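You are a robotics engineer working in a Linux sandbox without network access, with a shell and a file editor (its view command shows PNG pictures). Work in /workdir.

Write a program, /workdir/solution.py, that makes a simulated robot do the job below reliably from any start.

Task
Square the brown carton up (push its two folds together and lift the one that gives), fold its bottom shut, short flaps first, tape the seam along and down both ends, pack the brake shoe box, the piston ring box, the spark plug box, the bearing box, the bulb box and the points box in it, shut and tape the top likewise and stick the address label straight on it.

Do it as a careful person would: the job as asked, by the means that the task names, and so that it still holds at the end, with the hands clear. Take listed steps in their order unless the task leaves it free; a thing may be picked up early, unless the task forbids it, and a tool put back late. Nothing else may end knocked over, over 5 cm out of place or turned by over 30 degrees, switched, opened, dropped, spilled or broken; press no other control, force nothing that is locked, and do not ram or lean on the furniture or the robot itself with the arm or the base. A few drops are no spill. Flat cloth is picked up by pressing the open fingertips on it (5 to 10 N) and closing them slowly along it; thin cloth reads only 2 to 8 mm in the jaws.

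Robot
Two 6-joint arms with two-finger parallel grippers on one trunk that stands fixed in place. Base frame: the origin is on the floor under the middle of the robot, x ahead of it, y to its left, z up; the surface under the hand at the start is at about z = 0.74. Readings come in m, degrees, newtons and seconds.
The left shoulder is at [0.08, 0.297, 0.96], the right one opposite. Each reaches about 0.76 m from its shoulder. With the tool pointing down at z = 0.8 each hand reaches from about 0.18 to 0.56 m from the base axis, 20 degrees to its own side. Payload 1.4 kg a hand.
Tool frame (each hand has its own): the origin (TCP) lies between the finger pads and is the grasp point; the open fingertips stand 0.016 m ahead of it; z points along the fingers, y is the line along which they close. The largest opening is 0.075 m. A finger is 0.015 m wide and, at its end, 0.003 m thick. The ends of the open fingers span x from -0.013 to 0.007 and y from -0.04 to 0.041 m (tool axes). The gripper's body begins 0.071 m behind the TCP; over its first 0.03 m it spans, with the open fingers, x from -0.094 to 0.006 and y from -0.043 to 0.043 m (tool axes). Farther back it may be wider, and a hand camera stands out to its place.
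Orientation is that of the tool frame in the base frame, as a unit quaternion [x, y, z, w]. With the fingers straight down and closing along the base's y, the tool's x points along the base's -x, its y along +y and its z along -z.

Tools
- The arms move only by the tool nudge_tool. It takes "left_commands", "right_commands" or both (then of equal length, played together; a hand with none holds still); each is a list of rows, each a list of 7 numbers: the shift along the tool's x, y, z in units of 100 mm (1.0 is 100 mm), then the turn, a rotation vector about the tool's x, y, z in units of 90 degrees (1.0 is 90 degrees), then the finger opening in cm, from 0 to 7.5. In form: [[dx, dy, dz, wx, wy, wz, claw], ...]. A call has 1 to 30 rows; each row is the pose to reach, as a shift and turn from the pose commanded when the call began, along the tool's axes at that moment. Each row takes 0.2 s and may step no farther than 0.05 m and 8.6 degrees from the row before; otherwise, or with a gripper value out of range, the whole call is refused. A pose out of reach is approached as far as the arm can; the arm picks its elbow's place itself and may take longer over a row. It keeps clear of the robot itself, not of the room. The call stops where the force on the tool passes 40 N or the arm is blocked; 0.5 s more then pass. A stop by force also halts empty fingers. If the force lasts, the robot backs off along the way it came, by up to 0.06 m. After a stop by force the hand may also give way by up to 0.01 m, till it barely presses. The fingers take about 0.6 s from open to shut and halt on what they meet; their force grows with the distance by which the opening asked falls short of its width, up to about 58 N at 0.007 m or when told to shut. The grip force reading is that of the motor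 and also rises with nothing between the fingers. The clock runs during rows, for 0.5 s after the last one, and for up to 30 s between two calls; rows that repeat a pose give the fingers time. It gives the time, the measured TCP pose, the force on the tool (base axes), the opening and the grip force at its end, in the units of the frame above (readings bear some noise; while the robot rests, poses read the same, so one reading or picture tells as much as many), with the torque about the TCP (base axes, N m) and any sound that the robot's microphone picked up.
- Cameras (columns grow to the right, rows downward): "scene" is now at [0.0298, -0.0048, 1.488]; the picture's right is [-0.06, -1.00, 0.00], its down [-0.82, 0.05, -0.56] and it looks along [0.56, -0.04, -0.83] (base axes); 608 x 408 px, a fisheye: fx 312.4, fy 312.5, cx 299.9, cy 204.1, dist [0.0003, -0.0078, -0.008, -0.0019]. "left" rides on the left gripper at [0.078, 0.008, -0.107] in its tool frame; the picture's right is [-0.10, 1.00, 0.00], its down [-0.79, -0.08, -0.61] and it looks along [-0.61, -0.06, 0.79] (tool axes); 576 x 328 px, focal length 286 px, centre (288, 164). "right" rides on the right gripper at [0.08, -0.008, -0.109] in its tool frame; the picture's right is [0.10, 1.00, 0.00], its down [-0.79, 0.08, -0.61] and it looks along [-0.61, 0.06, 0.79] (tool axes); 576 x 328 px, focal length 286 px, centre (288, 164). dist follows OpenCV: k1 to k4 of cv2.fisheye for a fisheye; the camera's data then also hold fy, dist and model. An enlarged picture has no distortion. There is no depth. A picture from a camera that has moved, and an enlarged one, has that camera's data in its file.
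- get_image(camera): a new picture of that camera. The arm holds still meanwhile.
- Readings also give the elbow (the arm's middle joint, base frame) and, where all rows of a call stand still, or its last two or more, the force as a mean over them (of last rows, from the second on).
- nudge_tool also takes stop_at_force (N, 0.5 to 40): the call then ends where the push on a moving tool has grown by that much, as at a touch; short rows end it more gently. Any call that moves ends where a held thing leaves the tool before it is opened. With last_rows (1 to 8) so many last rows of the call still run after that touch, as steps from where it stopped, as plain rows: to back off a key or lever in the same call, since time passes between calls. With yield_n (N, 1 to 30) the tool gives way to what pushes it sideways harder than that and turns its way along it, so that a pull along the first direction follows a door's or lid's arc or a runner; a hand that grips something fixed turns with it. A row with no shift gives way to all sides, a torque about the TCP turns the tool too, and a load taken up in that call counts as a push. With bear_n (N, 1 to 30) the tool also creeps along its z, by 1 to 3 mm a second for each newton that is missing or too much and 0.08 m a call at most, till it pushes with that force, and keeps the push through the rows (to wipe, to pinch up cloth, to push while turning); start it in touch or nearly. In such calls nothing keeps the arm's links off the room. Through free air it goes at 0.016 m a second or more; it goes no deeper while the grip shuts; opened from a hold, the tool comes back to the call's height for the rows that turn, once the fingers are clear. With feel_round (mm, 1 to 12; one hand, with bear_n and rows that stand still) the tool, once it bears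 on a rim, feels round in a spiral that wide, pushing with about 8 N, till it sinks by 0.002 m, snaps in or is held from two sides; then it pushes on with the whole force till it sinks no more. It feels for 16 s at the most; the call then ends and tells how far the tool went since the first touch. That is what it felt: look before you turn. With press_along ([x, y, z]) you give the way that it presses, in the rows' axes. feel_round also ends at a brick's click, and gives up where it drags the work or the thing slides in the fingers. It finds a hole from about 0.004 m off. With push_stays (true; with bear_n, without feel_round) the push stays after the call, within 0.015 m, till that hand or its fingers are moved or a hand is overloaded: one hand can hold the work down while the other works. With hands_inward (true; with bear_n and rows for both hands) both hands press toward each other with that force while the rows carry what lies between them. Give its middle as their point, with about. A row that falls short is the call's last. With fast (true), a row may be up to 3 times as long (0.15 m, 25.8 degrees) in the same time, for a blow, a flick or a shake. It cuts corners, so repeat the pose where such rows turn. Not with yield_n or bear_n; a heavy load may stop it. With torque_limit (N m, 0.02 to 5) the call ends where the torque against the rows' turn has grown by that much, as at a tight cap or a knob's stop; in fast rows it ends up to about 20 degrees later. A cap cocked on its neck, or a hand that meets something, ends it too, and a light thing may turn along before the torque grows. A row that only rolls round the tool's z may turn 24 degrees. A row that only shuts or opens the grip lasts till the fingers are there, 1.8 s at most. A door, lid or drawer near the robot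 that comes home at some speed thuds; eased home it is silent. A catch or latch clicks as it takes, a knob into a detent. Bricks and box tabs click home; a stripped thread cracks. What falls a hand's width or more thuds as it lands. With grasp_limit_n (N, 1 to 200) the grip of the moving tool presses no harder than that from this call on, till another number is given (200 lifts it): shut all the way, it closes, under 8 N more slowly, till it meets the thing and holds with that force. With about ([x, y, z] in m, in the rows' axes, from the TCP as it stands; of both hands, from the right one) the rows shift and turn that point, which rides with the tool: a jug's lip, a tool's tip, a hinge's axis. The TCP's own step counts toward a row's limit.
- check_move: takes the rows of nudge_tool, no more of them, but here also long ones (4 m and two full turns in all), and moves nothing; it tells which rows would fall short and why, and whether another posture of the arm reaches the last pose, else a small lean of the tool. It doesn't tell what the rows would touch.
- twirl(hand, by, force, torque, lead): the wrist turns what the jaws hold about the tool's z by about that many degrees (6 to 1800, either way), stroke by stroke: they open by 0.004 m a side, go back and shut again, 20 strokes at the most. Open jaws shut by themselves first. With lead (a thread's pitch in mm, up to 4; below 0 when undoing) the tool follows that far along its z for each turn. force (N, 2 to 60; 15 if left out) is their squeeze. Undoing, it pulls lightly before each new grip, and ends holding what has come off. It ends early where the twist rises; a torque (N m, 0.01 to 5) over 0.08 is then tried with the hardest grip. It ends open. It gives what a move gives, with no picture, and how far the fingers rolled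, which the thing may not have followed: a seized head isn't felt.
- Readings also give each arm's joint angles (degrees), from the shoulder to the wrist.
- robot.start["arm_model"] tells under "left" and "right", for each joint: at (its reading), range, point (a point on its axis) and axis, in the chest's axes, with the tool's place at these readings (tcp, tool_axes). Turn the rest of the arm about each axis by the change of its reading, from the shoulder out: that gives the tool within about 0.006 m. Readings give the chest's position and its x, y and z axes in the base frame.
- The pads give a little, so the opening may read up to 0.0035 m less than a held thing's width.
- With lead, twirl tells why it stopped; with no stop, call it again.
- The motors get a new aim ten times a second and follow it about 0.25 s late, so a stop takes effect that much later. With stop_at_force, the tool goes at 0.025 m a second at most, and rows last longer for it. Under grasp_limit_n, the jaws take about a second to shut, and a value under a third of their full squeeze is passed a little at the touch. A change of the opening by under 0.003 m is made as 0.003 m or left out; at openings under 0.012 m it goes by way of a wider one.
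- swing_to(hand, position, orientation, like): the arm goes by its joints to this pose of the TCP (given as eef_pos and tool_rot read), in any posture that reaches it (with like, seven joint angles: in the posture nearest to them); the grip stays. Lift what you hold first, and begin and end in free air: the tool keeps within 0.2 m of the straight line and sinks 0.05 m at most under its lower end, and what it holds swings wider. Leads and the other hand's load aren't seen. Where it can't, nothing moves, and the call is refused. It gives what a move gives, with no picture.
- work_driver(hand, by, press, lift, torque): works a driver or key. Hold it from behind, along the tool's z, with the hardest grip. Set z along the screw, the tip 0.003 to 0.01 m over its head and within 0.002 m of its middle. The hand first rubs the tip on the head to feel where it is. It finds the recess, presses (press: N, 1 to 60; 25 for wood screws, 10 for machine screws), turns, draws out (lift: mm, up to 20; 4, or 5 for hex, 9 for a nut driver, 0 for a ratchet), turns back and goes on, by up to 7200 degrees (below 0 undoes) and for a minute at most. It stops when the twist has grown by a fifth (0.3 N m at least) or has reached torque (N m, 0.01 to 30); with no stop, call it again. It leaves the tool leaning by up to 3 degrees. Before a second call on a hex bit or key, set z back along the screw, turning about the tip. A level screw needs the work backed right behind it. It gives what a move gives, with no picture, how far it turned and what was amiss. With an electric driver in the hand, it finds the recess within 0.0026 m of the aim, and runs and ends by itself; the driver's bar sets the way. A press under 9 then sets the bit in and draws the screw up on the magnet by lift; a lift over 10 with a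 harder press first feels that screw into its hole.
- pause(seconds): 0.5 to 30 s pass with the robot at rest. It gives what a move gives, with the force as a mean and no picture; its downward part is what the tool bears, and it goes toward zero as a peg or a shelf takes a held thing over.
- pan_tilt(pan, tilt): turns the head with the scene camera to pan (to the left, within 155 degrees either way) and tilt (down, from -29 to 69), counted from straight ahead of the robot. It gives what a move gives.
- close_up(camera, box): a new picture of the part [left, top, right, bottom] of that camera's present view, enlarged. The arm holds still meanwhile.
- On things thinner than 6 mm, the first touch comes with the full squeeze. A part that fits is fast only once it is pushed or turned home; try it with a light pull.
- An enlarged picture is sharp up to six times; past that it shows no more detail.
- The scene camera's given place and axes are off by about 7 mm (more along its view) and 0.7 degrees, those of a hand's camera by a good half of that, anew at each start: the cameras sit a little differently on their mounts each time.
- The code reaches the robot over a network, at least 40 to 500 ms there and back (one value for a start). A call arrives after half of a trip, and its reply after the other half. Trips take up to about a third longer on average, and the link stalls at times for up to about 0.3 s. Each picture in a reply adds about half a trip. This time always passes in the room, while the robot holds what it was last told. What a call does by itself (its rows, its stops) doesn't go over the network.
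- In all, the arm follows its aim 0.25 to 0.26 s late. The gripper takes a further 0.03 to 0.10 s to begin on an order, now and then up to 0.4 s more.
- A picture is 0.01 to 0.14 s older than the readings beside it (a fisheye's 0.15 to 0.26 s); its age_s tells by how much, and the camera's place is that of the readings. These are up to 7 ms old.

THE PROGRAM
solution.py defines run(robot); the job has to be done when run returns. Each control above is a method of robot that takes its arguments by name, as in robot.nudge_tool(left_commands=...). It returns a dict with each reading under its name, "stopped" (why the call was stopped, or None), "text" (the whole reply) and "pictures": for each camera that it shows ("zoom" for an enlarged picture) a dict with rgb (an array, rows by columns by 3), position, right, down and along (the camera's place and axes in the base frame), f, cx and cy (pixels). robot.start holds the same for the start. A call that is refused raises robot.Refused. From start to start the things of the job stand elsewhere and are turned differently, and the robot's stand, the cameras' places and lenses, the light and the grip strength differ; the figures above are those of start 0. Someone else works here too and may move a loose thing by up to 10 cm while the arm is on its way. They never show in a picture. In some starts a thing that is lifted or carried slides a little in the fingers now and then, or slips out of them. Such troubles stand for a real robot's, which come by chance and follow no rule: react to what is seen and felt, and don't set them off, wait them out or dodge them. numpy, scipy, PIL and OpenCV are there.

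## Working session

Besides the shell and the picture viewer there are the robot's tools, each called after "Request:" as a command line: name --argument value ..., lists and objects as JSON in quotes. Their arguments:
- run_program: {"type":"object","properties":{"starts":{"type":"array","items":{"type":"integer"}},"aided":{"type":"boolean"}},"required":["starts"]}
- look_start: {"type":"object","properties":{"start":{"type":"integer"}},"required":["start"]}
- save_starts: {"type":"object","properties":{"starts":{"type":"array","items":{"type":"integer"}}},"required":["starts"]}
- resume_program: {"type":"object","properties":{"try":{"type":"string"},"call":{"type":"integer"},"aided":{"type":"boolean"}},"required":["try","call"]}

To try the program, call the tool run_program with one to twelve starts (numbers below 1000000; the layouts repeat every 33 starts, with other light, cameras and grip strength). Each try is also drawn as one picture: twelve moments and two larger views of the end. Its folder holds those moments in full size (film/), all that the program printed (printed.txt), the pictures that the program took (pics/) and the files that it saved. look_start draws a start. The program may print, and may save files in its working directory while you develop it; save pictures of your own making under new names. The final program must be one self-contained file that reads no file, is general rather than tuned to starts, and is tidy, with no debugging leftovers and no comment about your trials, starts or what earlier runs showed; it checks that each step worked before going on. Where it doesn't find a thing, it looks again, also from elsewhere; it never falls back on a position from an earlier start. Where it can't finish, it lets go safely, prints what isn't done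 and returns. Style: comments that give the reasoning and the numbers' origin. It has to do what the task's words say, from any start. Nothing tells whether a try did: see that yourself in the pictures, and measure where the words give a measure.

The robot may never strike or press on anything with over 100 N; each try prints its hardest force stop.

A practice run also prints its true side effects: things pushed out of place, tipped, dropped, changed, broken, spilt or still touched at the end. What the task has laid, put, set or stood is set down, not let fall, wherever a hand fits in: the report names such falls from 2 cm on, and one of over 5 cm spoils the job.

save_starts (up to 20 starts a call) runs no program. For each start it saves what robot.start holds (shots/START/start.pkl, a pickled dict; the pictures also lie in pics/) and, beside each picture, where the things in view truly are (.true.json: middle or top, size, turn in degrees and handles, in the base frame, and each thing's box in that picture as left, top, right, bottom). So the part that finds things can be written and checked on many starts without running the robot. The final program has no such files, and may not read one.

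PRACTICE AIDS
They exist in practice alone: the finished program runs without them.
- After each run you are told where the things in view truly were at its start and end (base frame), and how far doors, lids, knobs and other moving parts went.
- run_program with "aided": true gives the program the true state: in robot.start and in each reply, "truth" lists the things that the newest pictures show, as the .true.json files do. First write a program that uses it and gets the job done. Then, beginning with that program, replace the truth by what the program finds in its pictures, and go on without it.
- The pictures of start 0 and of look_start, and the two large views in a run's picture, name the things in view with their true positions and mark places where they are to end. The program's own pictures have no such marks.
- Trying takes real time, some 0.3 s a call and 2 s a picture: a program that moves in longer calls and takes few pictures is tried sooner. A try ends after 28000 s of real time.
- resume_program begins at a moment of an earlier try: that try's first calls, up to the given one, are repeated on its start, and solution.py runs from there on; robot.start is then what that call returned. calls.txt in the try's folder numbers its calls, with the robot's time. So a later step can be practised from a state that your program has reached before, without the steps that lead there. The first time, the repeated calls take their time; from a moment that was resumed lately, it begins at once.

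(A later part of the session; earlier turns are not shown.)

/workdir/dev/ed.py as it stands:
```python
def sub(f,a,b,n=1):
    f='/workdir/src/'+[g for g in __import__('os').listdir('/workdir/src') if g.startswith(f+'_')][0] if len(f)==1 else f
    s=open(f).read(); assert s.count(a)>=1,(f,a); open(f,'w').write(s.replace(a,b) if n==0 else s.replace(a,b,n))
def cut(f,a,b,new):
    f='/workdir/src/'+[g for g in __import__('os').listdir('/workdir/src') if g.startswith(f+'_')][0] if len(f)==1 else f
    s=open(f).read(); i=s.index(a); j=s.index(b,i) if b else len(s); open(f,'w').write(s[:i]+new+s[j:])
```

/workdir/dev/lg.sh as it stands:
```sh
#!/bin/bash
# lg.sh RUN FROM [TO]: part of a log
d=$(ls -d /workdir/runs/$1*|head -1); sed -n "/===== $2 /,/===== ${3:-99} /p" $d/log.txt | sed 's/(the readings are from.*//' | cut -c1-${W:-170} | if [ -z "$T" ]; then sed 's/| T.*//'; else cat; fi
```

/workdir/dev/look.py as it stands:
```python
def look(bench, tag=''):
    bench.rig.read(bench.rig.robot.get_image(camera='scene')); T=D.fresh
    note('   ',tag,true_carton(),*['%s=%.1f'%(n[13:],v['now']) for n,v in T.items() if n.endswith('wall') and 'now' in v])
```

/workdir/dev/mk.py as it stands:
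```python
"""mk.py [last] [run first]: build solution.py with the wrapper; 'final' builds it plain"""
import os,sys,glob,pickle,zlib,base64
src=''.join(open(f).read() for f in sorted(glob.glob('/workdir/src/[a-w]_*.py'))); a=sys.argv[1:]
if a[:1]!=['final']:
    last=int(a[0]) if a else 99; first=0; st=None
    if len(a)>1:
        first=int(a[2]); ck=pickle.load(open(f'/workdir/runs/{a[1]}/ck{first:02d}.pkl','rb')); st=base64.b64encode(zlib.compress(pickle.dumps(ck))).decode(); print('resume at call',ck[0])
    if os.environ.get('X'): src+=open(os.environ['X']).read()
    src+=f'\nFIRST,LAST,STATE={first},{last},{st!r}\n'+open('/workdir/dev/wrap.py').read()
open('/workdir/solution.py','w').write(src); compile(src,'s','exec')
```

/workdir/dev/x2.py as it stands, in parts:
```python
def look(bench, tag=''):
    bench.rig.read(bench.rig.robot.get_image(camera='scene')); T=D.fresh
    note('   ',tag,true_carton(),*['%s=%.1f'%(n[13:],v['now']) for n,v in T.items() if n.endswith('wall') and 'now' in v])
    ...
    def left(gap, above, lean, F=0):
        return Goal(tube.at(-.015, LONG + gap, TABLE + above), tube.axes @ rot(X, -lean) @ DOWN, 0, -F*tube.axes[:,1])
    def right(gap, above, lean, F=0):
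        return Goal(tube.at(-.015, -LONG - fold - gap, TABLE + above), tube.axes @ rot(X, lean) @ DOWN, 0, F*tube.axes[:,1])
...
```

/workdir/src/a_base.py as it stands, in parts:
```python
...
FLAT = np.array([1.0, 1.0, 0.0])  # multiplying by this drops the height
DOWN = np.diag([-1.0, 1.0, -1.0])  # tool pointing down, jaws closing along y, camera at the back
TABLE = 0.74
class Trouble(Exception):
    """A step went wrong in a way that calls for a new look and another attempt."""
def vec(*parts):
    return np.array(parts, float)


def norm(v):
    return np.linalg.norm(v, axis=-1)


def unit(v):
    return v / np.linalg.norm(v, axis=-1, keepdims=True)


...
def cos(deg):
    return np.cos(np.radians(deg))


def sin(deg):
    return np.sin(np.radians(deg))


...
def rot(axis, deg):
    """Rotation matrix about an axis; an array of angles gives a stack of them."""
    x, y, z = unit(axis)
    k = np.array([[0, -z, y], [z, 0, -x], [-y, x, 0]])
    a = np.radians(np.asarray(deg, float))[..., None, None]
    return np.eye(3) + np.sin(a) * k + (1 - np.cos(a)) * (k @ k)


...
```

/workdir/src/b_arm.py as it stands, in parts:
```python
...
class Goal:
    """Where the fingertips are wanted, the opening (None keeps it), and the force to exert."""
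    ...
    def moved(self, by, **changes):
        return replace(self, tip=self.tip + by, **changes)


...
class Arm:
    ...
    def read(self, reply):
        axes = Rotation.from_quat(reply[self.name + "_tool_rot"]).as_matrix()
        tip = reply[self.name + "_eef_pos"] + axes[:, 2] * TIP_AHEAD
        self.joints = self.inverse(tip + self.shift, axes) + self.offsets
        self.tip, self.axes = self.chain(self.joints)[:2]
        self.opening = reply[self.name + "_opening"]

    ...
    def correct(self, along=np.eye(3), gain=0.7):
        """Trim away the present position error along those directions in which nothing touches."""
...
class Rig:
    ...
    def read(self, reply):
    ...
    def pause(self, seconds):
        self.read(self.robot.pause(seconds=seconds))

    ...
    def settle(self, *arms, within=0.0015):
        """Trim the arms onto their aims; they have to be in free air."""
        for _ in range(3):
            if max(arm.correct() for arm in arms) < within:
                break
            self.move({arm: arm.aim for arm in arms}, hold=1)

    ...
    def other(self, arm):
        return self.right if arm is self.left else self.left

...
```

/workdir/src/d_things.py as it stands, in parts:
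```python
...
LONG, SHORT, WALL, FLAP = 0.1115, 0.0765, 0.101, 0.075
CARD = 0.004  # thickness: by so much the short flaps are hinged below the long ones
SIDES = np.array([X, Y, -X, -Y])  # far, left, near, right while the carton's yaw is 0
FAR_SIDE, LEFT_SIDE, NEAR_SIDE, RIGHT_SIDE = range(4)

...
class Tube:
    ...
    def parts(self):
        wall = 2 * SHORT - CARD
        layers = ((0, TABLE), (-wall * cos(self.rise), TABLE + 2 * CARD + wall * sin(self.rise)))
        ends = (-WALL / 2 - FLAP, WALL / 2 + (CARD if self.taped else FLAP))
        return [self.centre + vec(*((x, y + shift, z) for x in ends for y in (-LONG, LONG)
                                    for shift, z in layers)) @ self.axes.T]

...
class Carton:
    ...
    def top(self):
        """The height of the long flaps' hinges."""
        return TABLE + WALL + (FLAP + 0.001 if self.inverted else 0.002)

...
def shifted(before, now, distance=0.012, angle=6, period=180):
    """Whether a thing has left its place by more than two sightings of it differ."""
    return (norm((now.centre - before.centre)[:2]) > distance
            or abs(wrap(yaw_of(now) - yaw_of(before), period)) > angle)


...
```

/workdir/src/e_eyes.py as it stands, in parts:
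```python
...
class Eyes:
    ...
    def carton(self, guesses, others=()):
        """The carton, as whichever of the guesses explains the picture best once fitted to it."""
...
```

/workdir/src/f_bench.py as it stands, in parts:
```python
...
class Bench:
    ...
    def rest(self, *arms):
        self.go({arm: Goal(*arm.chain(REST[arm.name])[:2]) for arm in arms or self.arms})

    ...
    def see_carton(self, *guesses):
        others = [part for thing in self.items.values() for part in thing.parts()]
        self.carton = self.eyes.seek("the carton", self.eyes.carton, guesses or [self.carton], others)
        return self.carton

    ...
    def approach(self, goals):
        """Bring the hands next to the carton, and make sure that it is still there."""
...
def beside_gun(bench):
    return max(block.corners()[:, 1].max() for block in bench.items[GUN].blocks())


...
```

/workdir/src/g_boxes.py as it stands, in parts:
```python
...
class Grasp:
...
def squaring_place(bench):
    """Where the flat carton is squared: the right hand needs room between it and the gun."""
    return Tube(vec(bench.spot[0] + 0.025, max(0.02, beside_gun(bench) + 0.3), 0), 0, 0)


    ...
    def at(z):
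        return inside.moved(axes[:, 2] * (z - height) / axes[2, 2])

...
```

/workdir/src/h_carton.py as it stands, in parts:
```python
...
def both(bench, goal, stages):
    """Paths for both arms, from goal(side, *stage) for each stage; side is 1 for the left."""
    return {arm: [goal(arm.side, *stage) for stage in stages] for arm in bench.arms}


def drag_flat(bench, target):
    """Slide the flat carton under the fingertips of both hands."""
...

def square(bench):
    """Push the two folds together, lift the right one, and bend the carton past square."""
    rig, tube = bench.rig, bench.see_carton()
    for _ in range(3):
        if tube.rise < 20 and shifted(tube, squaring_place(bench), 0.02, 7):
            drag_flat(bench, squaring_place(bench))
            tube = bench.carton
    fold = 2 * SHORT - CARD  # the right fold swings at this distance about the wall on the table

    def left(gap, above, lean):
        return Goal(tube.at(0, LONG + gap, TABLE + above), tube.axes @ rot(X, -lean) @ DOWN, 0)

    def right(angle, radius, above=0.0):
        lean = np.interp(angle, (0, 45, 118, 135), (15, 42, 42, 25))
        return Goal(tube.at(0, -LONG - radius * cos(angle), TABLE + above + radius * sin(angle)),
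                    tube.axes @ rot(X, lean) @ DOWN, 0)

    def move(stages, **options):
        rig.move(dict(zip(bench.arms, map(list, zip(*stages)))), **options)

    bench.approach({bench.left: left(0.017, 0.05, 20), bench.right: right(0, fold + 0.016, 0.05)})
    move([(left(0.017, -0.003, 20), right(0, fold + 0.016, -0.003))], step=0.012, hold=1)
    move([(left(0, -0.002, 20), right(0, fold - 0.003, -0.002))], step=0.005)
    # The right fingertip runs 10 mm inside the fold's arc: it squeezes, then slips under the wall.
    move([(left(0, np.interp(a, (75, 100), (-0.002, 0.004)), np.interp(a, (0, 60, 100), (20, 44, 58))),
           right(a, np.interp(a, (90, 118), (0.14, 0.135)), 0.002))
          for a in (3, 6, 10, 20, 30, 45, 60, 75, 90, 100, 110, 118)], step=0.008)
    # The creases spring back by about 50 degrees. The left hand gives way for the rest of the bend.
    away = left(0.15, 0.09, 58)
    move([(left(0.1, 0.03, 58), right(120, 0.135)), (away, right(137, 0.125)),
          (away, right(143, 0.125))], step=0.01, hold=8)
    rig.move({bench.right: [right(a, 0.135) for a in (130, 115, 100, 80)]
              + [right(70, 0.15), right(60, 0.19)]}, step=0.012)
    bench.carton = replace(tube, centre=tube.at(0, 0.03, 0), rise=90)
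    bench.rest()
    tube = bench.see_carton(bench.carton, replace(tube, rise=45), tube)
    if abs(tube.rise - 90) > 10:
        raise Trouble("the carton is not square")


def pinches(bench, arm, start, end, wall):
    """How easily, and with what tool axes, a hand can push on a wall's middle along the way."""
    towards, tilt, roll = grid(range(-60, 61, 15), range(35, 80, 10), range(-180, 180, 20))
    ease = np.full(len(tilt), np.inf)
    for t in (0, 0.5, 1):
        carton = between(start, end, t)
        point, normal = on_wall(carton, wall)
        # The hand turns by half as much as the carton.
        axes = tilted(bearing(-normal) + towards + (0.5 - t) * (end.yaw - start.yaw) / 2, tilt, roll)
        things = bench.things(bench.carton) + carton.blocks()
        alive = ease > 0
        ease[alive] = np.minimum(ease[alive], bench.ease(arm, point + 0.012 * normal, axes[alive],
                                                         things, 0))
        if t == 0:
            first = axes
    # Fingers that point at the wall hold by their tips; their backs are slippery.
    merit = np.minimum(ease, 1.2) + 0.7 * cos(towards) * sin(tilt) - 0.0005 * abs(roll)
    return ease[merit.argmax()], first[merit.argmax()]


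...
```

```bash
cd /workdir/dev; cat > /tmp/e.py <<'E'
exec(open('/workdir/dev/ed.py').read())
cut('h','def square(bench):','def pinches(','''def square(bench):
    """Push the two folds together, lift the right one, and bend the carton past square."""
    rig, tube = bench.rig, bench.see_carton()
    for _ in range(3):
        if tube.rise < 10 and shifted(tube, squaring_place(bench), 0.015, 6):
            drag_flat(bench, squaring_place(bench))
            tube = bench.carton
    fold = 2 * SHORT - CARD  # the right fold swings at this distance about the wall on the table

    def pose(angle, radius, above=0.0, gap=0.0, force=0):
        """Both hands: the left one at its fold, the right one on the arc of the other."""
        foot = tube.at(0, LONG + gap, TABLE + np.interp(angle, (75, 100), (-0.003, 0.004)))
        tip = tube.at(0, -LONG - radius * cos(angle), TABLE + above + radius * sin(angle))
        leans = np.interp(angle, (45, 100), (42, 58)), np.interp(angle, (15, 50, 118, 135), (22, 42, 42, 25))
        push = force * unit(tip - foot)
        return (Goal(foot, tube.axes @ rot(X, -leans[0]) @ DOWN, 0, push * FLAT),
                Goal(tip, tube.axes @ rot(X, leans[1]) @ DOWN, 0, -push))

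    def move(stages, **options):
        rig.move(dict(zip(bench.arms, map(list, zip(*stages)))), **options)

    def span():
        return norm(bench.left.tip - bench.right.tip)

    start = tube.rise * (tube.rise >= 10)
    outside = pose(start, fold + 0.012, gap=0.012)
    bench.approach({arm: goal.moved(0.05 * Z) for arm, goal in zip(bench.arms, outside)})
    move([outside], step=0.012)
    if not start:
        # Flat, the carton is a straight strut that gives only to a push in line with its creases.
        # The right one is 9 mm above the table, so the hand feels for the table first.
        move([[goal.moved(-0.012 * Z) for goal in outside]], step=0.005, hold=2)
        floor = bench.right.tip[2] - TABLE
        for height in floor + vec(0.008, 0.01, 0.0065):
            move([pose(0, fold + 0.012, height, 0.012)], hold=1)
            rig.settle(bench.right, within=0.0008)
            move([pose(0, fold, height), pose(0, fold, height, force=13)], step=0.005, hold=2)
            flat = span()
            move([pose(a, fold, height, force=f) for a, f in ((10, 13), (20, 11), (26, 9))],
                 step=0.006, hold=1)
            if span() < flat - 0.003:  # by 6 mm if it has opened, not at all if it has only tipped
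                break
            move([pose(0, fold, height, force=3)], step=0.01)
        else:
            raise Trouble("the fold does not give")
        bench.right.trim, start = np.zeros(3), 26
    # The right fingertip runs 10 mm inside the fold's arc: it squeezes, then slips under the wall.
    move([pose(a, np.interp(a, (90, 118), (0.14, 0.135)), 0.002, force=np.interp(a, (30, 75), (4, 0)))
          for a in np.linspace(start + 4, 118, 9)], step=0.008)
    # Bent as far as they go, the creases spring back by 43 to 55 degrees: the less, the longer
    # they were held. The left hand gives way for the rest of the bend.
    move([(pose(a, r, gap=gap)[0].moved(up * Z), pose(a, r)[1]) for a, r, gap, up in
          ((120, 0.135, 0.1, 0.03), (137, 0.125, 0.15, 0.09), (145, 0.125, 0.15, 0.09))], step=0.01)
    rig.pause(6)
    rig.move({bench.right: [pose(a, r)[1] for a, r in
                            ((130, 0.135), (115, 0.135), (100, 0.135), (80, 0.135), (70, 0.15), (60, 0.19))]},
             step=0.012)
    bench.carton = replace(tube, centre=tube.at(0, 0.02, 0), rise=90)
    bench.rest()
    tube = bench.see_carton(bench.carton, replace(tube, rise=45), tube)
    if abs(tube.rise - 90) > 8:
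        raise Trouble("the carton is not square")


''')
sub('g','max(0.02, beside_gun(bench) + 0.3)','max(0.02, beside_gun(bench) + 0.34)')
E
python /tmp/e.py
cat look.py > x2.py; cat >> x2.py <<'E'
def x_test(bench):
    rig, start = bench.rig, bench.see_carton()
    point = start.centre - .025 * start.axes[:, 0]
    def goal(side, t, z, gap, force=0):
        axes = rot(Z, start.yaw)
        tool = axes @ rot(Y, 43.5 * t - 35) @ rot(X, -45 * side) @ DOWN @ rot(Z, -40 * side)
        return Goal(point + axes @ vec(0, side * (LONG + gap), z), tool, 0, axes @ vec(0, -side * force, 0))
    bench.approach({arm: goal(arm.side, 0, .817, 0.035) for arm in bench.arms}); look(bench)
    for F in (0,1,2,3,4,5,6,8):
        rig.move(both(bench, goal, [(0, .817, 0.001,F)]), step=0.008, hold=2); look(bench,F)
    rig.move(both(bench, goal, [(0, .817, 0.001,0),(0,.817,.03)]), step=0.008, hold=2); look(bench,'free')
STEPS=STEPS[:3]+(('test',x_test),)
E
X=x2.py python mk.py 5 057_start0 2
```

```text
resume at call 227
```

Request:
resume_program --try "057_start0" --call 227 --aided true

```text
start 0: the program ran to its end; ended at 547 s after 153 calls; force stops 0; side effects: none; picture: runs/060_start0/film.png
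truly, at the start (base frame, m): brown carton middle [0.344, 0.078, 0.742], turned -83.0 degrees; brake shoe box middle [0.569, 0.407, 0.758], turned 79.0 degrees; brown carton inside top [0.299, 0.073, 0.818], turned -83.0 degrees; piston ring box middle [0.601, 0.225, 0.749], turned -52.0 degrees; spark plug box middle [0.479, 0.257, 0.753], turned 71.0 degrees; bearing box middle [0.683, 0.36, 0.751], turned 177.0 degrees; bulb box middle [0.35, 0.361, 0.759], turned -169.0 degrees; points box middle [0.346, 0.254, 0.752], turned 110.0 degrees; address label middle [0.535, -0.438, 0.815], turned -96.0 degrees; brown carton back bottom flap middle [0.273, -0.081, 0.751], turned to 0.0 degrees (shut 90.0, open 0.0); brown carton back wall middle [0.361, -0.071, 0.751], turned to 178.0 degrees (shut 90.0, open 0.0); brown carton front bottom flap middle [0.255, 0.068, 0.742], turned to 0.0 degrees (shut 90.0, open 0.0); brown carton left bottom flap middle [0.255, 0.103, 0.748], turned to 0.0 degrees (shut 90.0, open 0.0); brown carton left wall middle [0.339, 0.113, 0.748], turned to 2.0 degrees (shut 90.0, open 0.0); brown carton back top flap middle [0.449, -0.06, 0.751], turned to 0.0 degrees (shut 90.0, open 0.0); brown carton left top flap middle [0.424, 0.123, 0.748], turned to 0.0 degrees (shut 90.0, open 0.0)
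truly, at the end (base frame, m): brown carton middle [0.43, 0.239, 0.742], turned -89.0 degrees; brake shoe box middle [0.569, 0.407, 0.758], turned 79.0 degrees; piston ring box middle [0.496, 0.437, 0.749], turned 0.0 degrees; spark plug box middle [0.407, 0.437, 0.753], turned 16.0 degrees; bearing box middle [0.683, 0.36, 0.751], turned 177.0 degrees; bulb box middle [0.351, 0.37, 0.759], turned -178.0 degrees; points box middle [0.422, 0.377, 0.752], turned -164.0 degrees; address label middle [0.535, -0.438, 0.815], turned -96.0 degrees; brown carton left wall middle [0.428, 0.308, 0.807], turned to 55.8 degrees (shut 90.0, open 0.0); red tape gun middle [0.428, -0.282, 0.769], turned 6.0 degrees; brown carton left top flap middle [0.513, 0.31, 0.807], turned to 0.5 degrees (shut 90.0, open 0.0); brown carton left bottom flap middle [0.343, 0.306, 0.807], turned to 0.2 degrees (shut 90.0, open 0.0); brown carton back wall middle [0.432, 0.155, 0.87], turned to 124.2 degrees (shut 90.0, open 0.0); brown carton back top flap middle [0.521, 0.157, 0.87], turned to 0.0 degrees (shut 90.0, open 0.0); label feeder middle [0.561, -0.441, 0.777], turned -96.0 degrees; brown carton back bottom flap middle [0.343, 0.153, 0.87], turned to 0.0 degrees (shut 90.0, open 0.0)
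truly, parts that move: brown carton back bottom flap turns from 90 (shut) to 0 (open) degrees: 0 at the start, 0 to 0 on the way, 0 at the end; brown carton back wall turns from 90 (shut) to 0 (open) degrees: 178 at the start, 63 to 178 on the way, 124.2 at the end; brown carton front bottom flap turns from 90 (shut) to 0 (open) degrees: 0 at the start, 0 to 0.2 on the way, 0.2 at the end; brown carton left bottom flap turns from 90 (shut) to 0 (open) degrees: 0 at the start, 0 to 0.2 on the way, 0.2 at the end; brown carton left wall turns from 90 (shut) to 0 (open) degrees: 2 at the start, 2 to 117 on the way, 55.8 at the end; brown carton back top flap turns from 90 (shut) to 0 (open) degrees: 0 at the start, 0 to 0 on the way, 0 at the end; brown carton left top flap turns from 90 (shut) to 0 (open) degrees: 0 at the start, 0 to 0.5 on the way, 0.5 at the end; brown carton front top flap turns from 90 (shut) to 0 (open) degrees: 0 at the start, 0 to 0.1 on the way, 0.1 at the end
the fold does not give; trying again
the fold does not give; trying again
the fold does not give; trying again
Stopped: the carton is not square. Not done: squaring the carton, test
calls 380 t 546.5 real 298
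```

```bash
cd /workdir/dev; W=150 ./lg.sh 060 2
```

```text
229  253.0 ===== 2 squaring the carton real 3
230  253.0 carton Tube [0.338 0.076 6.75  2.5  ] T[0.344 0.078 0.742] y7 t0 
230  253.0 > drag_flat
232  259.1      l [0.333 0.115 0.799] e[-1  0  0] r1 o0.0 r [ 0.361 -0.113  0.801] e[1 0 2] r1 o0.0 
233  260.1      l [0.333 0.115 0.799] e[-1  0  0] r1 o0.0 r [ 0.361 -0.113  0.8  ] e[1 0 1] r1 o0.0 
234  260.1 carton Tube [0.338 0.076 6.75  2.5  ] T[0.344 0.078 0.742] y7 t0 
235  264.6      l [0.414 0.155 0.75 ] e[-21  -8   1] r4 F4 o0.0 r [ 0.406 -0.077  0.753] e[-29 -11   4] r5 F4 o0.0 
236  267.0      l [0.44  0.167 0.799] e[  5   4 -10] r1 o0.0 r [ 0.44  -0.057  0.797] e[  5   9 -12] r1 o0.0 
238  271.4 carton Tube [ 0.426  0.122 -1.5    2.   ] T[0.43  0.123 0.742] y-1 t0 
240  277.2      l [0.428 0.246 0.787] e[-1  1  0] r1 o0.0 r [ 0.42  -0.152  0.792] e[ 1 -1  2] r1 o0.0 
241  278.2      l [0.428 0.246 0.786] e[-1  1 -1] r1 o0.0 r [ 0.419 -0.151  0.79 ] e[1 0 0] r1 o0.0 
242  278.2 carton Tube [ 0.426  0.123 -1.5    2.   ] T[0.43  0.123 0.742] y-1 t0 
243  280.0      l [0.43  0.246 0.741] e[1 1 4] r1 o0.0 r [ 0.419 -0.15   0.741] e[1 1 1] r1 o0.0 
244  281.6      l [0.43  0.246 0.741] e[ 2  1 16] r1 o0.0 r [ 0.419 -0.15   0.74 ] e[ 1  1 12] r1 o0.0 
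245  282.8      l [0.43  0.246 0.741] e[1 1 4] r1 o0.0 r [ 0.419 -0.15   0.742] e[ 1  1 -7] r1 o0.0 
246  283.7      r [ 0.415 -0.151  0.742] e[-4  0 -6] r1 o0.0 
247  284.7      r [ 0.411 -0.152  0.744] e[-7 -1 -5] r1 o0.0 
248  285.7      r [ 0.418 -0.15   0.749] e[-1  0  1] r1 o0.0 
249  288.3      l [0.418 0.183 0.761] e[-11 -51  24] r10 F13 o0.0 r [ 0.42  -0.08   0.774] e[ 2 59 26] r12 F13 o0.0 
250  291.7      l [0.418 0.192 0.756] e[-10 -41  19] r8 F9 o0.0 r [ 0.417 -0.085  0.824] e[-2 38 10] r6 F9 o0.0 
251  293.7      l [0.421 0.207 0.748] e[ -7 -27  11] r5 F3 o0.0 r [ 0.424 -0.117  0.768] e[ 6 21 19] r4 F3 o0.0 
252  294.6      l [0.428 0.236 0.741] e[-1 -9  4] r1 o0.0 r [ 0.425 -0.144  0.759] e[6 7 9] r1 o0.0 
253  295.6      r [ 0.418 -0.149  0.753] e[-1  2  3] r0 o0.0 
254  296.6      r [ 0.418 -0.15   0.753] e[0 0 2] r1 o0.0 
255  297.6      r [ 0.419 -0.151  0.752] e[0 0 2] r0 o0.0 
256  300.2      l [0.418 0.184 0.759] e[-11 -49  22] r10 F13 o0.0 r [ 0.42  -0.086  0.772] e[ 1 53 22] r12 F13 o0.0 
257  303.6      l [0.419 0.192 0.754] e[-10 -41  17] r8 F9 o0.0 r [ 0.414 -0.093  0.816] e[-5 31  0] r7 F9 o0.0 
258  305.7      l [0.421 0.206 0.748] e[ -8 -27  11] r6 F3 o0.0 r [ 0.421 -0.124  0.76 ] e[ 2 15 10] r4 F3 o0.0 
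259  306.7      l [0.426 0.237 0.741] e[-3 -8  4] r1 o0.0 r [ 0.423 -0.148  0.751] e[4 2 5] r1 o0.0 
260  307.6      r [ 0.42  -0.15   0.749] e[2 0 2] r1 o0.0 
261  308.6      r [ 0.42  -0.15   0.749] e[2 0 2] r1 o0.0 
262  309.6      r [ 0.42  -0.15   0.748] e[2 0 2] r1 o0.0 
263  312.2      l [0.418 0.185 0.758] e[-10 -48  21] r9 F13 o0.0 r [ 0.417 -0.088  0.764] e[-2 51 18] r12 F13 o0.0 
264  315.6      l [0.419 0.192 0.755] e[-10 -41  18] r8 F9 o0.0 r [ 0.41  -0.095  0.809] e[-10  29  -3] r7 F9 o0.0 
265  317.6      l [0.423 0.215 0.742] e[ -6 -19   5] r3 F3 o0.0 r [ 0.417 -0.125  0.751] e[-2 14  4] r4 F3 o0.0 
265  317.6 PRINT the fold does not give; trying again
266  318.6      l [0.423 0.214 0.743] e[0 0 0] r0 o0.0 r [ 0.417 -0.124  0.753] e[0 1 2] r0 o0.0 
267  319.9      l [0.419 0.225 0.77 ] e[-5 -4 -7] r1 o0.0 
268  321.4      l [0.421 0.239 0.804] e[-3 -4 -7] r1 o0.0 
269  322.8      r [ 0.411 -0.134  0.782] e[-5  0 -7] r1 o0.0 
271  331.4 ===== 2 squaring the carton real 78
272  331.4 carton Tube [0.419 0.071 0.5   2.5  ] T[0.425 0.073 0.742] y0 t0 
272  331.4 > drag_flat
274  337.1      l [0.42  0.112 0.801] e[1 1 2] r1 o0.0 r [ 0.422 -0.119  0.8  ] e[ 1 -1  1] r1 o0.0 
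275  338.1      l [0.42  0.111 0.8  ] e[1 0 1] r1 o0.0 r [ 0.422 -0.118  0.8  ] e[1 1 1] r1 o0.0 
276  338.1 carton Tube [0.42  0.071 0.    2.   ] T[0.425 0.073 0.742] y0 t0 
277  341.5      l [0.43  0.152 0.75 ] e[ -5 -11   1] r1 F4 o0.0 r [ 0.434 -0.079  0.754] e[ -1 -13   5] r2 F4 o0.0 
278  343.9      l [0.431 0.169 0.795] e[ -4   5 -14] r1 o0.0 r [ 0.432 -0.057  0.796] e[ -3  10 -13] r1 o0.0 
280  348.5 carton Tube [0.435 0.122 1.    2.   ] T[0.439 0.124 0.742] y1 t0 
282  354.3      l [0.433 0.247 0.788] e[0 1 1] r1 o0.0 r [ 0.439 -0.152  0.79 ] e[-1 -1  0] r1 o0.0 
283  354.3 carton Tube [0.435 0.122 0.75  1.5  ] T[0.439 0.124 0.742] y1 t0 
284  356.1      l [0.432 0.246 0.741] e[0 0 4] r1 o0.0 r [ 0.441 -0.15   0.742] e[2 0 2] r1 o0.0 
285  357.6      l [0.433 0.245 0.741] e[ 1  0 16] r1 o0.0 r [ 0.441 -0.151  0.74 ] e[ 2  0 12] r1 o0.0 
286  358.8      l [0.433 0.245 0.741] e[0 0 4] r1 o0.0 r [ 0.441 -0.151  0.741] e[ 1  0 -7] r1 o0.0 
287  359.8      r [ 0.436 -0.152  0.742] e[-3 -1 -6] r1 o0.0 
288  360.8      r [ 0.433 -0.152  0.744] e[-7 -2 -4] r1 o0.0 
289  361.8      r [ 0.438 -0.151  0.75 ] e[-2  0  1] r1 o0.0 
290  364.4      l [0.424 0.184 0.76 ] e[ -8 -49  23] r10 F13 o0.0 r [ 0.436 -0.077  0.775] e[-3 61 27] r12 F13 o0.0 
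291  367.8      l [0.425 0.193 0.754] e[ -8 -40  17] r8 F9 o0.0 r [ 0.433 -0.084  0.822] e[-6 40  8] r6 F9 o0.0 
292  369.8      l [0.429 0.215 0.742] e[ -4 -18   5] r3 F3 o0.0 r [ 0.443 -0.116  0.769] e[ 4 22 21] r4 F3 o0.0 
293  370.7      l [0.43  0.233 0.741] e[ -3 -12   4] r2 o0.0 r [ 0.445 -0.144  0.762] e[ 5  6 11] r1 o0.0 
294  371.7      r [ 0.441 -0.148  0.757] e[2 3 6] r1 o0.0 
295  372.7      r [ 0.44  -0.15   0.753] e[0 1 3] r1 o0.0 
296  373.7      r [ 0.44  -0.15   0.752] e[0 1 2] r1 o0.0 
297  376.3      l [0.425 0.184 0.76 ] e[ -8 -49  23] r10 F13 o0.0 r [ 0.432 -0.085  0.768] e[-7 54 18] r12 F13 o0.0 
298  379.7      l [0.425 0.193 0.754] e[ -7 -40  17] r8 F9 o0.0 r [ 0.427 -0.092  0.81 ] e[-12  32  -5] r7 F9 o0.0 
299  381.6      l [0.428 0.215 0.742] e[ -5 -18   5] r3 F3 o0.0 r [ 0.439 -0.124  0.756] e[ 0 14  6] r4 F3 o0.0 
300  382.6      l [0.43  0.234 0.741] e[ -3 -11   4] r1 o0.0 r [ 0.44  -0.147  0.749] e[0 4 2] r2 o0.0 
301  383.6      r [ 0.44  -0.148  0.749] e[1 3 2] r2 o0.0 
302  384.6      r [ 0.44  -0.149  0.749] e[1 2 2] r2 o0.0 
303  385.6      r [ 0.44  -0.149  0.749] e[1 1 2] r2 o0.0 
304  388.2      l [0.425 0.184 0.759] e[ -8 -49  22] r10 F13 o0.0 r [ 0.433 -0.09   0.76 ] e[-6 48 14] r12 F13 o0.0 
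305  391.6      l [0.426 0.193 0.753] e[ -7 -40  16] r8 F9 o0.0 r [ 0.426 -0.097  0.803] e[-13  26  -9] r6 F9 o0.0 
306  393.5      l [0.429 0.215 0.741] e[ -4 -18   4] r3 F3 o0.0 r [ 0.437 -0.128  0.75 ] e[-2 10  3] r4 F3 o0.0 
306  393.5 PRINT the fold does not give; trying again
307  394.3      l [0.429 0.215 0.741] e[0 0 0] r0 o0.0 r [ 0.437 -0.128  0.751] e[0 1 0] r0 o0.0 
308  395.7      l [0.425 0.226 0.769] e[-4 -4 -7] r1 o0.0 
309  397.1      l [0.426 0.239 0.804] e[-4 -4 -6] r1 o0.0 
310  398.6      r [ 0.431 -0.136  0.781] e[-5  1 -8] r1 o0.0 
312  407.2 ===== 2 squaring the carton real 149
313  407.2 carton Tube [0.434 0.086 1.75  2.   ] T[0.439 0.088 0.742] y2 t0 
313  407.2 > drag_flat
315  413.0      l [0.434 0.127 0.8  ] e[1 1 1] r1 o0.0 r [ 0.441 -0.105  0.8  ] e[1 0 1] r1 o0.0 
316  413.0 carton Tube [0.435 0.087 1.25  2.   ] T[0.439 0.088 0.742] y2 t0 
317  415.9      l [0.44  0.152 0.752] e[  5 -11   3] r2 F4 o0.0 r [ 0.438 -0.079  0.754] e[  3 -12   5] r2 F4 o0.0 
318  418.3      l [0.422 0.169 0.797] e[-13   6 -12] r1 o0.0 r [ 0.426 -0.058  0.795] e[ -9   9 -14] r1 o0.0 
320  422.9 carton Tube [0.435 0.121 1.    2.   ] T[0.44  0.123 0.742] y1 t0 
322  428.7      l [0.431 0.244 0.786] e[-1  0 -1] r1 o0.0 r [ 0.441 -0.153  0.792] e[ 2 -1  2] r1 o0.0 
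323  429.7      l [0.431 0.245 0.786] e[-2  0 -1] r1 o0.0 r [ 0.44  -0.152  0.79 ] e[ 0 -1  0] r1 o0.0 
324  430.7      l [0.431 0.244 0.786] e[-2  0 -1] r1 o0.0 r [ 0.44  -0.152  0.79 ] e[ 0 -1  0] r1 o0.0 
325  430.7 carton Tube [0.436 0.121 0.75  1.5  ] T[0.44  0.123 0.742] y1 t0 
326  432.4      l [0.433 0.244 0.741] e[0 0 4] r1 o0.0 r [ 0.44  -0.152  0.741] e[1 0 1] r1 o0.0 
327  434.0      l [0.434 0.244 0.741] e[ 1  0 16] r1 o0.0 r [ 0.44  -0.152  0.74 ] e[ 1  0 12] r1 o0.0 
328  435.0      l [0.433 0.244 0.741] e[0 0 4] r1 o0.0 r [ 0.44  -0.151  0.741] e[ 0  0 -7] r1 o0.0 
329  436.0      r [ 0.437 -0.152  0.742] e[-3 -1 -6] r0 o0.0 
330  437.0      r [ 0.432 -0.153  0.743] e[-8 -1 -5] r1 o0.0 
331  437.9      r [ 0.44  -0.151  0.749] e[0 0 1] r1 o0.0 
332  440.5      l [0.426 0.184 0.761] e[ -7 -48  24] r10 F13 o0.0 r [ 0.437 -0.078  0.774] e[-3 62 26] r12 F13 o0.0 
333  443.9      l [0.427 0.192 0.755] e[ -6 -40  18] r8 F9 o0.0 r [ 0.435 -0.085  0.821] e[-5 40  8] r7 F9 o0.0 
334  445.9      l [0.431 0.214 0.743] e[ -2 -18   6] r3 F3 o0.0 r [ 0.444 -0.119  0.766] e[ 4 21 18] r3 F3 o0.0 
335  446.9      l [0.431 0.235 0.741] e[-2 -9  4] r1 o0.0 r [ 0.447 -0.145  0.76 ] e[ 7  7 10] r1 o0.0 
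336  447.9      r [ 0.439 -0.15   0.753] e[-1  2  3] r0 o0.0 
337  448.9      r [ 0.439 -0.151  0.752] e[-1  1  2] r0 o0.0 
338  449.8      r [ 0.44  -0.151  0.752] e[0 1 2] r0 o0.0 
339  452.4      l [0.425 0.183 0.76 ] e[ -9 -49  23] r10 F13 o0.0 r [ 0.436 -0.087  0.77 ] e[-4 53 20] r12 F13 o0.0 
340  455.8      l [0.426 0.192 0.755] e[ -7 -40  18] r8 F9 o0.0 r [ 0.432 -0.092  0.813] e[-8 32 -2] r6 F9 o0.0 
341  457.8      l [0.429 0.214 0.743] e[ -4 -18   6] r3 F3 o0.0 r [ 0.442 -0.125  0.759] e[ 2 15  9] r4 F3 o0.0 
342  458.8      l [0.43  0.234 0.741] e[ -3 -10   4] r1 o0.0 r [ 0.443 -0.15   0.75 ] e[3 1 4] r1 o0.0 
343  459.8      r [ 0.443 -0.151  0.749] e[3 1 2] r1 o0.0 
344  460.8      r [ 0.443 -0.151  0.748] e[3 1 2] r2 o0.0 
345  461.7      r [ 0.442 -0.151  0.748] e[3 1 2] r2 o0.0 
346  464.3      l [0.426 0.183 0.76 ] e[ -7 -49  23] r10 F13 o0.0 r [ 0.434 -0.088  0.763] e[-5 52 17] r12 F13 o0.0 
347  467.7      l [0.427 0.192 0.755] e[ -6 -40  18] r8 F9 o0.0 r [ 0.424 -0.095  0.804] e[-15  29  -8] r6 F9 o0.0 
348  469.7      l [0.43  0.214 0.744] e[ -3 -18   7] r3 F3 o0.0 r [ 0.435 -0.126  0.75 ] e[-5 14  4] r4 F3 o0.0 
348  469.7 PRINT the fold does not give; trying again
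349  470.5      l [0.43  0.214 0.744] e[0 0 0] r0 o0.0 r [ 0.434 -0.124  0.751] e[0 1 1] r0 o0.0 
350  471.9      l [0.426 0.225 0.772] e[-4 -3 -6] r1 o0.0 
351  473.2      r [ 0.429 -0.134  0.78 ] e[-6  0 -8] r1 o0.0 
353  482.0 ===== 2 squaring the carton real 218
354  482.0 carton Tube [0.436 0.084 0.75  1.5  ] T[0.44  0.086 0.742] y1 t0 
354  482.0 > drag_flat
356  487.8      l [0.436 0.125 0.8  ] e[0 1 1] r1 o0.0 r [ 0.44  -0.106  0.8  ] e[1 0 1] r1 o0.0 
357  487.8 carton Tube [0.436 0.085 0.75  2.   ] T[0.44  0.086 0.742] y1 t0 
358  490.8      l [0.435 0.15  0.75 ] e[  0 -13   1] r2 F4 o0.0 r [ 0.443 -0.08   0.754] e[  8 -14   5] r3 F4 o0.0 
359  493.2      l [0.426 0.17  0.797] e[ -9   6 -12] r1 o0.0 r [ 0.42  -0.058  0.793] e[-15   9 -16] r1 o0.0 
361  497.8 carton Tube [0.436 0.123 1.    2.   ] T[0.44  0.124 0.742] y1 t0 
363  503.6      l [0.436 0.249 0.789] e[2 2 2] r1 o0.0 r [ 0.44  -0.151  0.79 ] e[-1 -1  0] r1 o0.0 
364  504.6      l [0.433 0.246 0.786] e[-1  0 -1] r1 o0.0 r [ 0.439 -0.15   0.79 ] e[-1  0  0] r1 o0.0 
365  504.6 carton Tube [0.436 0.122 1.    2.   ] T[0.44  0.124 0.742] y1 t0 
366  506.3      l [0.435 0.246 0.741] e[ 1 -1  4] r1 o0.0 r [ 0.444 -0.149  0.743] e[3 1 3] r1 o0.0 
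367  507.9      l [0.435 0.246 0.741] e[ 1 -1 16] r1 o0.0 r [ 0.443 -0.149  0.74 ] e[ 3  1 12] r1 o0.0 
368  509.1      l [0.434 0.246 0.741] e[ 0 -1  4] r1 o0.0 r [ 0.443 -0.149  0.741] e[ 2  1 -7] r1 o0.0 
369  510.1      r [ 0.439 -0.15   0.743] e[-2  0 -5] r1 o0.0 
370  511.1      r [ 0.437 -0.15   0.745] e[-4 -1 -3] r1 o0.0 
371  512.0      r [ 0.438 -0.15   0.748] e[-3  0  0] r1 o0.0 
372  514.6      l [0.435 0.234 0.742] e[1 0 5] r1 F13 o0.0 r [ 0.437 -0.132  0.752] e[-4  6  3] r1 F13 o0.0 
373  518.0      l [0.435 0.231 0.742] e[ 1 -3  5] r1 F9 o0.0 r [ 0.436 -0.123  0.808] e[-5 -1 -5] r2 F9 o0.0 
375  526.0      l [0.435 0.237 0.742] e[ 1  3 -2] r2 o0.0 r [0.438 0.072 0.871] e[ 1 -3 10] r1 o0.0 
376  530.9      l [0.429 0.378 0.825] e[-3 -7 -9] r9 o0.0 r [0.44  0.111 0.818] e[ 4 -3  6] r1 o0.0 
378  542.3      r [ 0.438 -0.083  0.897] e[-1  1 -8] r1 o0.0 
380  546.5 carton Tube [ 0.426  0.24   2.    55.   ] T[0.43  0.239 0.742] y1 t0 
380  546.5 PRINT Stopped: the carton is not square. Not done: squaring the carton, test
380  546.5 END real 298
```

```bash
cd /workdir/dev; cat > /tmp/e.py <<'E'
exec(open('/workdir/dev/ed.py').read())
cut('h','def square(bench):','def pinches(','''def lift_fold(bench):
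    """Push the two folds together and lift the right one until the carton is past square."""
    rig, tube, right = bench.rig, bench.carton, bench.right

    def pose(angle, radius, above=0.0, gap=0.0, force=0):
        """Both hands: the left one at its fold, the right one on the arc of the other."""
        foot = tube.at(0, LONG + gap, TABLE + np.interp(angle, (75, 100), (-0.003, 0.004)))
        tip = tube.at(0, -LONG - radius * cos(angle), TABLE + above + radius * sin(angle))
        push = force * unit(tip - foot)
        return (Goal(foot, tube.axes @ rot(X, -np.interp(angle, (45, 100), (42, 58))) @ DOWN, 0,
                     push * FLAT),
                Goal(tip, tube.axes @ rot(X, np.interp(angle, (15, 50), (22, 42))) @ DOWN, 0, -push))

    def move(stages, **options):
        rig.move(dict(zip(bench.arms, map(list, zip(*stages)))), **options)

    def span():
        return norm(bench.left.tip - right.tip)

    start = tube.rise * (tube.rise >= 10)
    outside = pose(start, FOLD + 0.012, gap=0.012)
    bench.approach({arm: goal.moved(0.05 * Z) for arm, goal in zip(bench.arms, outside)})
    move([outside], step=0.012)
    if not start:
        # Flat, the carton is a straight strut that gives only to a push in line with its creases.
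        # The right fold lies from 5 to 12 mm above the table, so the hand feels for the table.
        move([[goal.moved(-0.012 * Z) for goal in outside]], step=0.005, hold=2)
        for height in right.tip[2] - TABLE + vec(0.0075, 0.0095, 0.006):
            move([pose(0, FOLD + 0.01, height + up, 0.005) for up in (0.02, 0)], step=0.008, hold=1)
            rig.settle(right, within=0.0008)
            move([pose(0, FOLD - 0.01, height)], step=0.005, hold=1)
            right.correct([Z])
            move([pose(0, FOLD - 0.006, height, force=4)], hold=2)
            if span() < 2 * LONG + FOLD - 0.02:
                raise Trouble("a finger has slid over its fold")
            move([pose(0, FOLD - 0.004, height, force=13)], hold=2)
            flat = span()
            move([pose(a, FOLD - 0.004, height, force=f) for a, f in ((10, 13), (20, 11), (26, 9))],
                 step=0.006, hold=1)
            if span() < flat - 0.003:  # by 6 mm if it has opened, not at all if it has only tipped
                break
            move([pose(0, FOLD, height, force=f) for f in (3, 0)], step=0.01)
        else:
            raise Trouble("the fold does not give")
        right.trim, start = np.zeros(3), 26
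    # The right fingertip runs 10 mm inside the fold's arc, so that it can't slip off outwards.
    move([pose(a, 0.14, 0.002, force=np.interp(a, (30, 75), (4, 2.5)))
          for a in np.linspace(start + 4, 118, 9)], step=0.008)
    rig.pause(4)
    move([pose(a, 0.14, 0.002) for a in (105, 90, 75, 60)] + [pose(50, 0.19, 0.02, 0.04)], step=0.012)
    bench.carton = replace(tube, rise=70)
    bench.rest()
    bench.see_carton(bench.carton, tube)


def bend_over(bench):
    """Lean the carton over as far as its creases go, by a fingertip on its top. Held there for
    five seconds, they spring back by 45 degrees, which leaves it square."""
    rig, tube = bench.rig, bench.carton

    def goal(angle, down=0, above=0.0):
        tip = tube.at(0, 0.04 - LONG - FOLD * cos(angle), TABLE + 2 * CARD + FOLD * sin(angle) + above)
        aside = down * np.interp(angle, (70, 115), (0.5, 0))
        return Goal(tip, tube.axes @ rot(X, 25) @ DOWN, 0, tube.axes @ vec(0, aside, -down))

    bench.approach({bench.right: goal(tube.rise, above=0.04)})
    rig.move({bench.right: [goal(tube.rise, above=-0.002)]
              + [goal(a, np.interp(a, (75, 100), (4, 7))) for a in np.linspace(tube.rise, 135, 7)]},
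             step=0.008)
    rig.pause(5)
    rig.move({bench.right: [goal(a, down) for a, down in ((135, 3), (120, 3), (105, 2), (92, 0))]
              + [goal(92, above=0.04)]}, step=0.01)
    bench.carton = replace(tube, rise=90)
    bench.rest()
    bench.see_carton(bench.carton, tube)


def square(bench):
    bench.see_carton()
    for _ in range(3):
        if bench.carton.rise < 10 and shifted(bench.carton, squaring_place(bench), 0.015, 6):
            drag_flat(bench, squaring_place(bench))
    if bench.carton.rise < 62:
        lift_fold(bench)
    if 62 <= bench.carton.rise < 85:
        bend_over(bench)
    if bench.carton.rise < 85:
        raise Trouble("the carton is not square")


''')
sub('d',"CARD = 0.004  # thickness: by so much the short flaps are hinged below the long ones\n","CARD = 0.004  # thickness: by so much the short flaps are hinged below the long ones\nFOLD = 2 * SHORT - CARD  # from crease to crease of a short wall\n")
sub('d',"""        wall = 2 * SHORT - CARD
        layers = ((0, TABLE), (-wall * cos(self.rise), TABLE + 2 * CARD + wall * sin(self.rise)))""","""        layers = ((0, TABLE), (-FOLD * cos(self.rise), TABLE + 2 * CARD + FOLD * sin(self.rise)))""")
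sub('b',"""        for _ in range(3):
            if max(arm.correct()""","""        for _ in range(4):
            if max(arm.correct()""")
E
python /tmp/e.py; X=x2.py python mk.py 5 057_start0 2
```

```text
resume at call 227
```

Request:
resume_program --try "057_start0" --call 227 --aided true

```text
start 0: the program ran to its end; ended at 417 s after 91 calls; force stops 0; side effects: none; picture: runs/061_start0/film.png
truly, at the start (base frame, m): brown carton middle [0.344, 0.078, 0.742], turned -83.0 degrees; brake shoe box middle [0.569, 0.407, 0.758], turned 79.0 degrees; brown carton inside top [0.299, 0.073, 0.818], turned -83.0 degrees; piston ring box middle [0.601, 0.225, 0.749], turned -52.0 degrees; spark plug box middle [0.479, 0.257, 0.753], turned 71.0 degrees; bearing box middle [0.683, 0.36, 0.751], turned 177.0 degrees; bulb box middle [0.35, 0.361, 0.759], turned -169.0 degrees; points box middle [0.346, 0.254, 0.752], turned 110.0 degrees; address label middle [0.535, -0.438, 0.815], turned -96.0 degrees; brown carton back bottom flap middle [0.273, -0.081, 0.751], turned to 0.0 degrees (shut 90.0, open 0.0); brown carton back wall middle [0.361, -0.071, 0.751], turned to 178.0 degrees (shut 90.0, open 0.0); brown carton front bottom flap middle [0.255, 0.068, 0.742], turned to 0.0 degrees (shut 90.0, open 0.0); brown carton left bottom flap middle [0.255, 0.103, 0.748], turned to 0.0 degrees (shut 90.0, open 0.0); brown carton left wall middle [0.339, 0.113, 0.748], turned to 2.0 degrees (shut 90.0, open 0.0); brown carton back top flap middle [0.449, -0.06, 0.751], turned to 0.0 degrees (shut 90.0, open 0.0); brown carton left top flap middle [0.424, 0.123, 0.748], turned to 0.0 degrees (shut 90.0, open 0.0)
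truly, at the end (base frame, m): brown carton middle [0.446, 0.126, 0.742], turned -93.0 degrees; brake shoe box middle [0.57, 0.41, 0.758], turned 79.0 degrees; spark plug box middle [0.407, 0.437, 0.753], turned 16.0 degrees; bearing box middle [0.683, 0.36, 0.751], turned 177.0 degrees; bulb box middle [0.35, 0.361, 0.759], turned -169.0 degrees; points box middle [0.422, 0.377, 0.752], turned -164.0 degrees; brown carton right wall middle [0.44, -0.015, 0.812], turned to 67.1 degrees (shut 90.0, open 0.0); brown carton left wall middle [0.45, 0.208, 0.814], turned to 67.1 degrees (shut 90.0, open 0.0); brown carton left bottom flap middle [0.365, 0.212, 0.814], turned to -0.0 degrees (shut 90.0, open 0.0); brown carton right bottom flap middle [0.355, -0.011, 0.812], turned to -0.1 degrees (shut 90.0, open 0.0); brown carton right top flap middle [0.525, -0.019, 0.812], turned to 0.0 degrees (shut 90.0, open 0.0); brown carton left top flap middle [0.535, 0.204, 0.813], turned to 0.7 degrees (shut 90.0, open 0.0); brown carton back wall middle [0.444, 0.068, 0.884], turned to 112.9 degrees (shut 90.0, open 0.0); brown carton back bottom flap middle [0.355, 0.072, 0.884], turned to 0.0 degrees (shut 90.0, open 0.0); brown carton front bottom flap middle [0.358, 0.13, 0.742], turned to 0.0 degrees (shut 90.0, open 0.0); brown carton back top flap middle [0.532, 0.064, 0.884], turned to 0.0 degrees (shut 90.0, open 0.0)
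truly, parts that move: brown carton back bottom flap turns from 90 (shut) to 0 (open) degrees: 0 at the start, 0 to 0 on the way, 0 at the end; brown carton back wall turns from 90 (shut) to 0 (open) degrees: 178 at the start, 45 to 178 on the way, 112.9 at the end; brown carton front bottom flap turns from 90 (shut) to 0 (open) degrees: 0 at the start, 0 to 0 on the way, 0 at the end; brown carton left bottom flap turns from 90 (shut) to 0 (open) degrees: 0 at the start, 0 to 0 on the way, -0 at the end; brown carton left wall turns from 90 (shut) to 0 (open) degrees: 2 at the start, 2 to 135 on the way, 67.1 at the end; brown carton back top flap turns from 90 (shut) to 0 (open) degrees: 0 at the start, 0 to 0 on the way, 0 at the end; brown carton left top flap turns from 90 (shut) to 0 (open) degrees: 0 at the start, 0 to 0.7 on the way, 0.7 at the end; brown carton front top flap turns from 90 (shut) to 0 (open) degrees: 0 at the start, 0 to 0.1 on the way, 0 at the end
the carton is not square; trying again
Done.
calls 318 t 417.3 real 234
```

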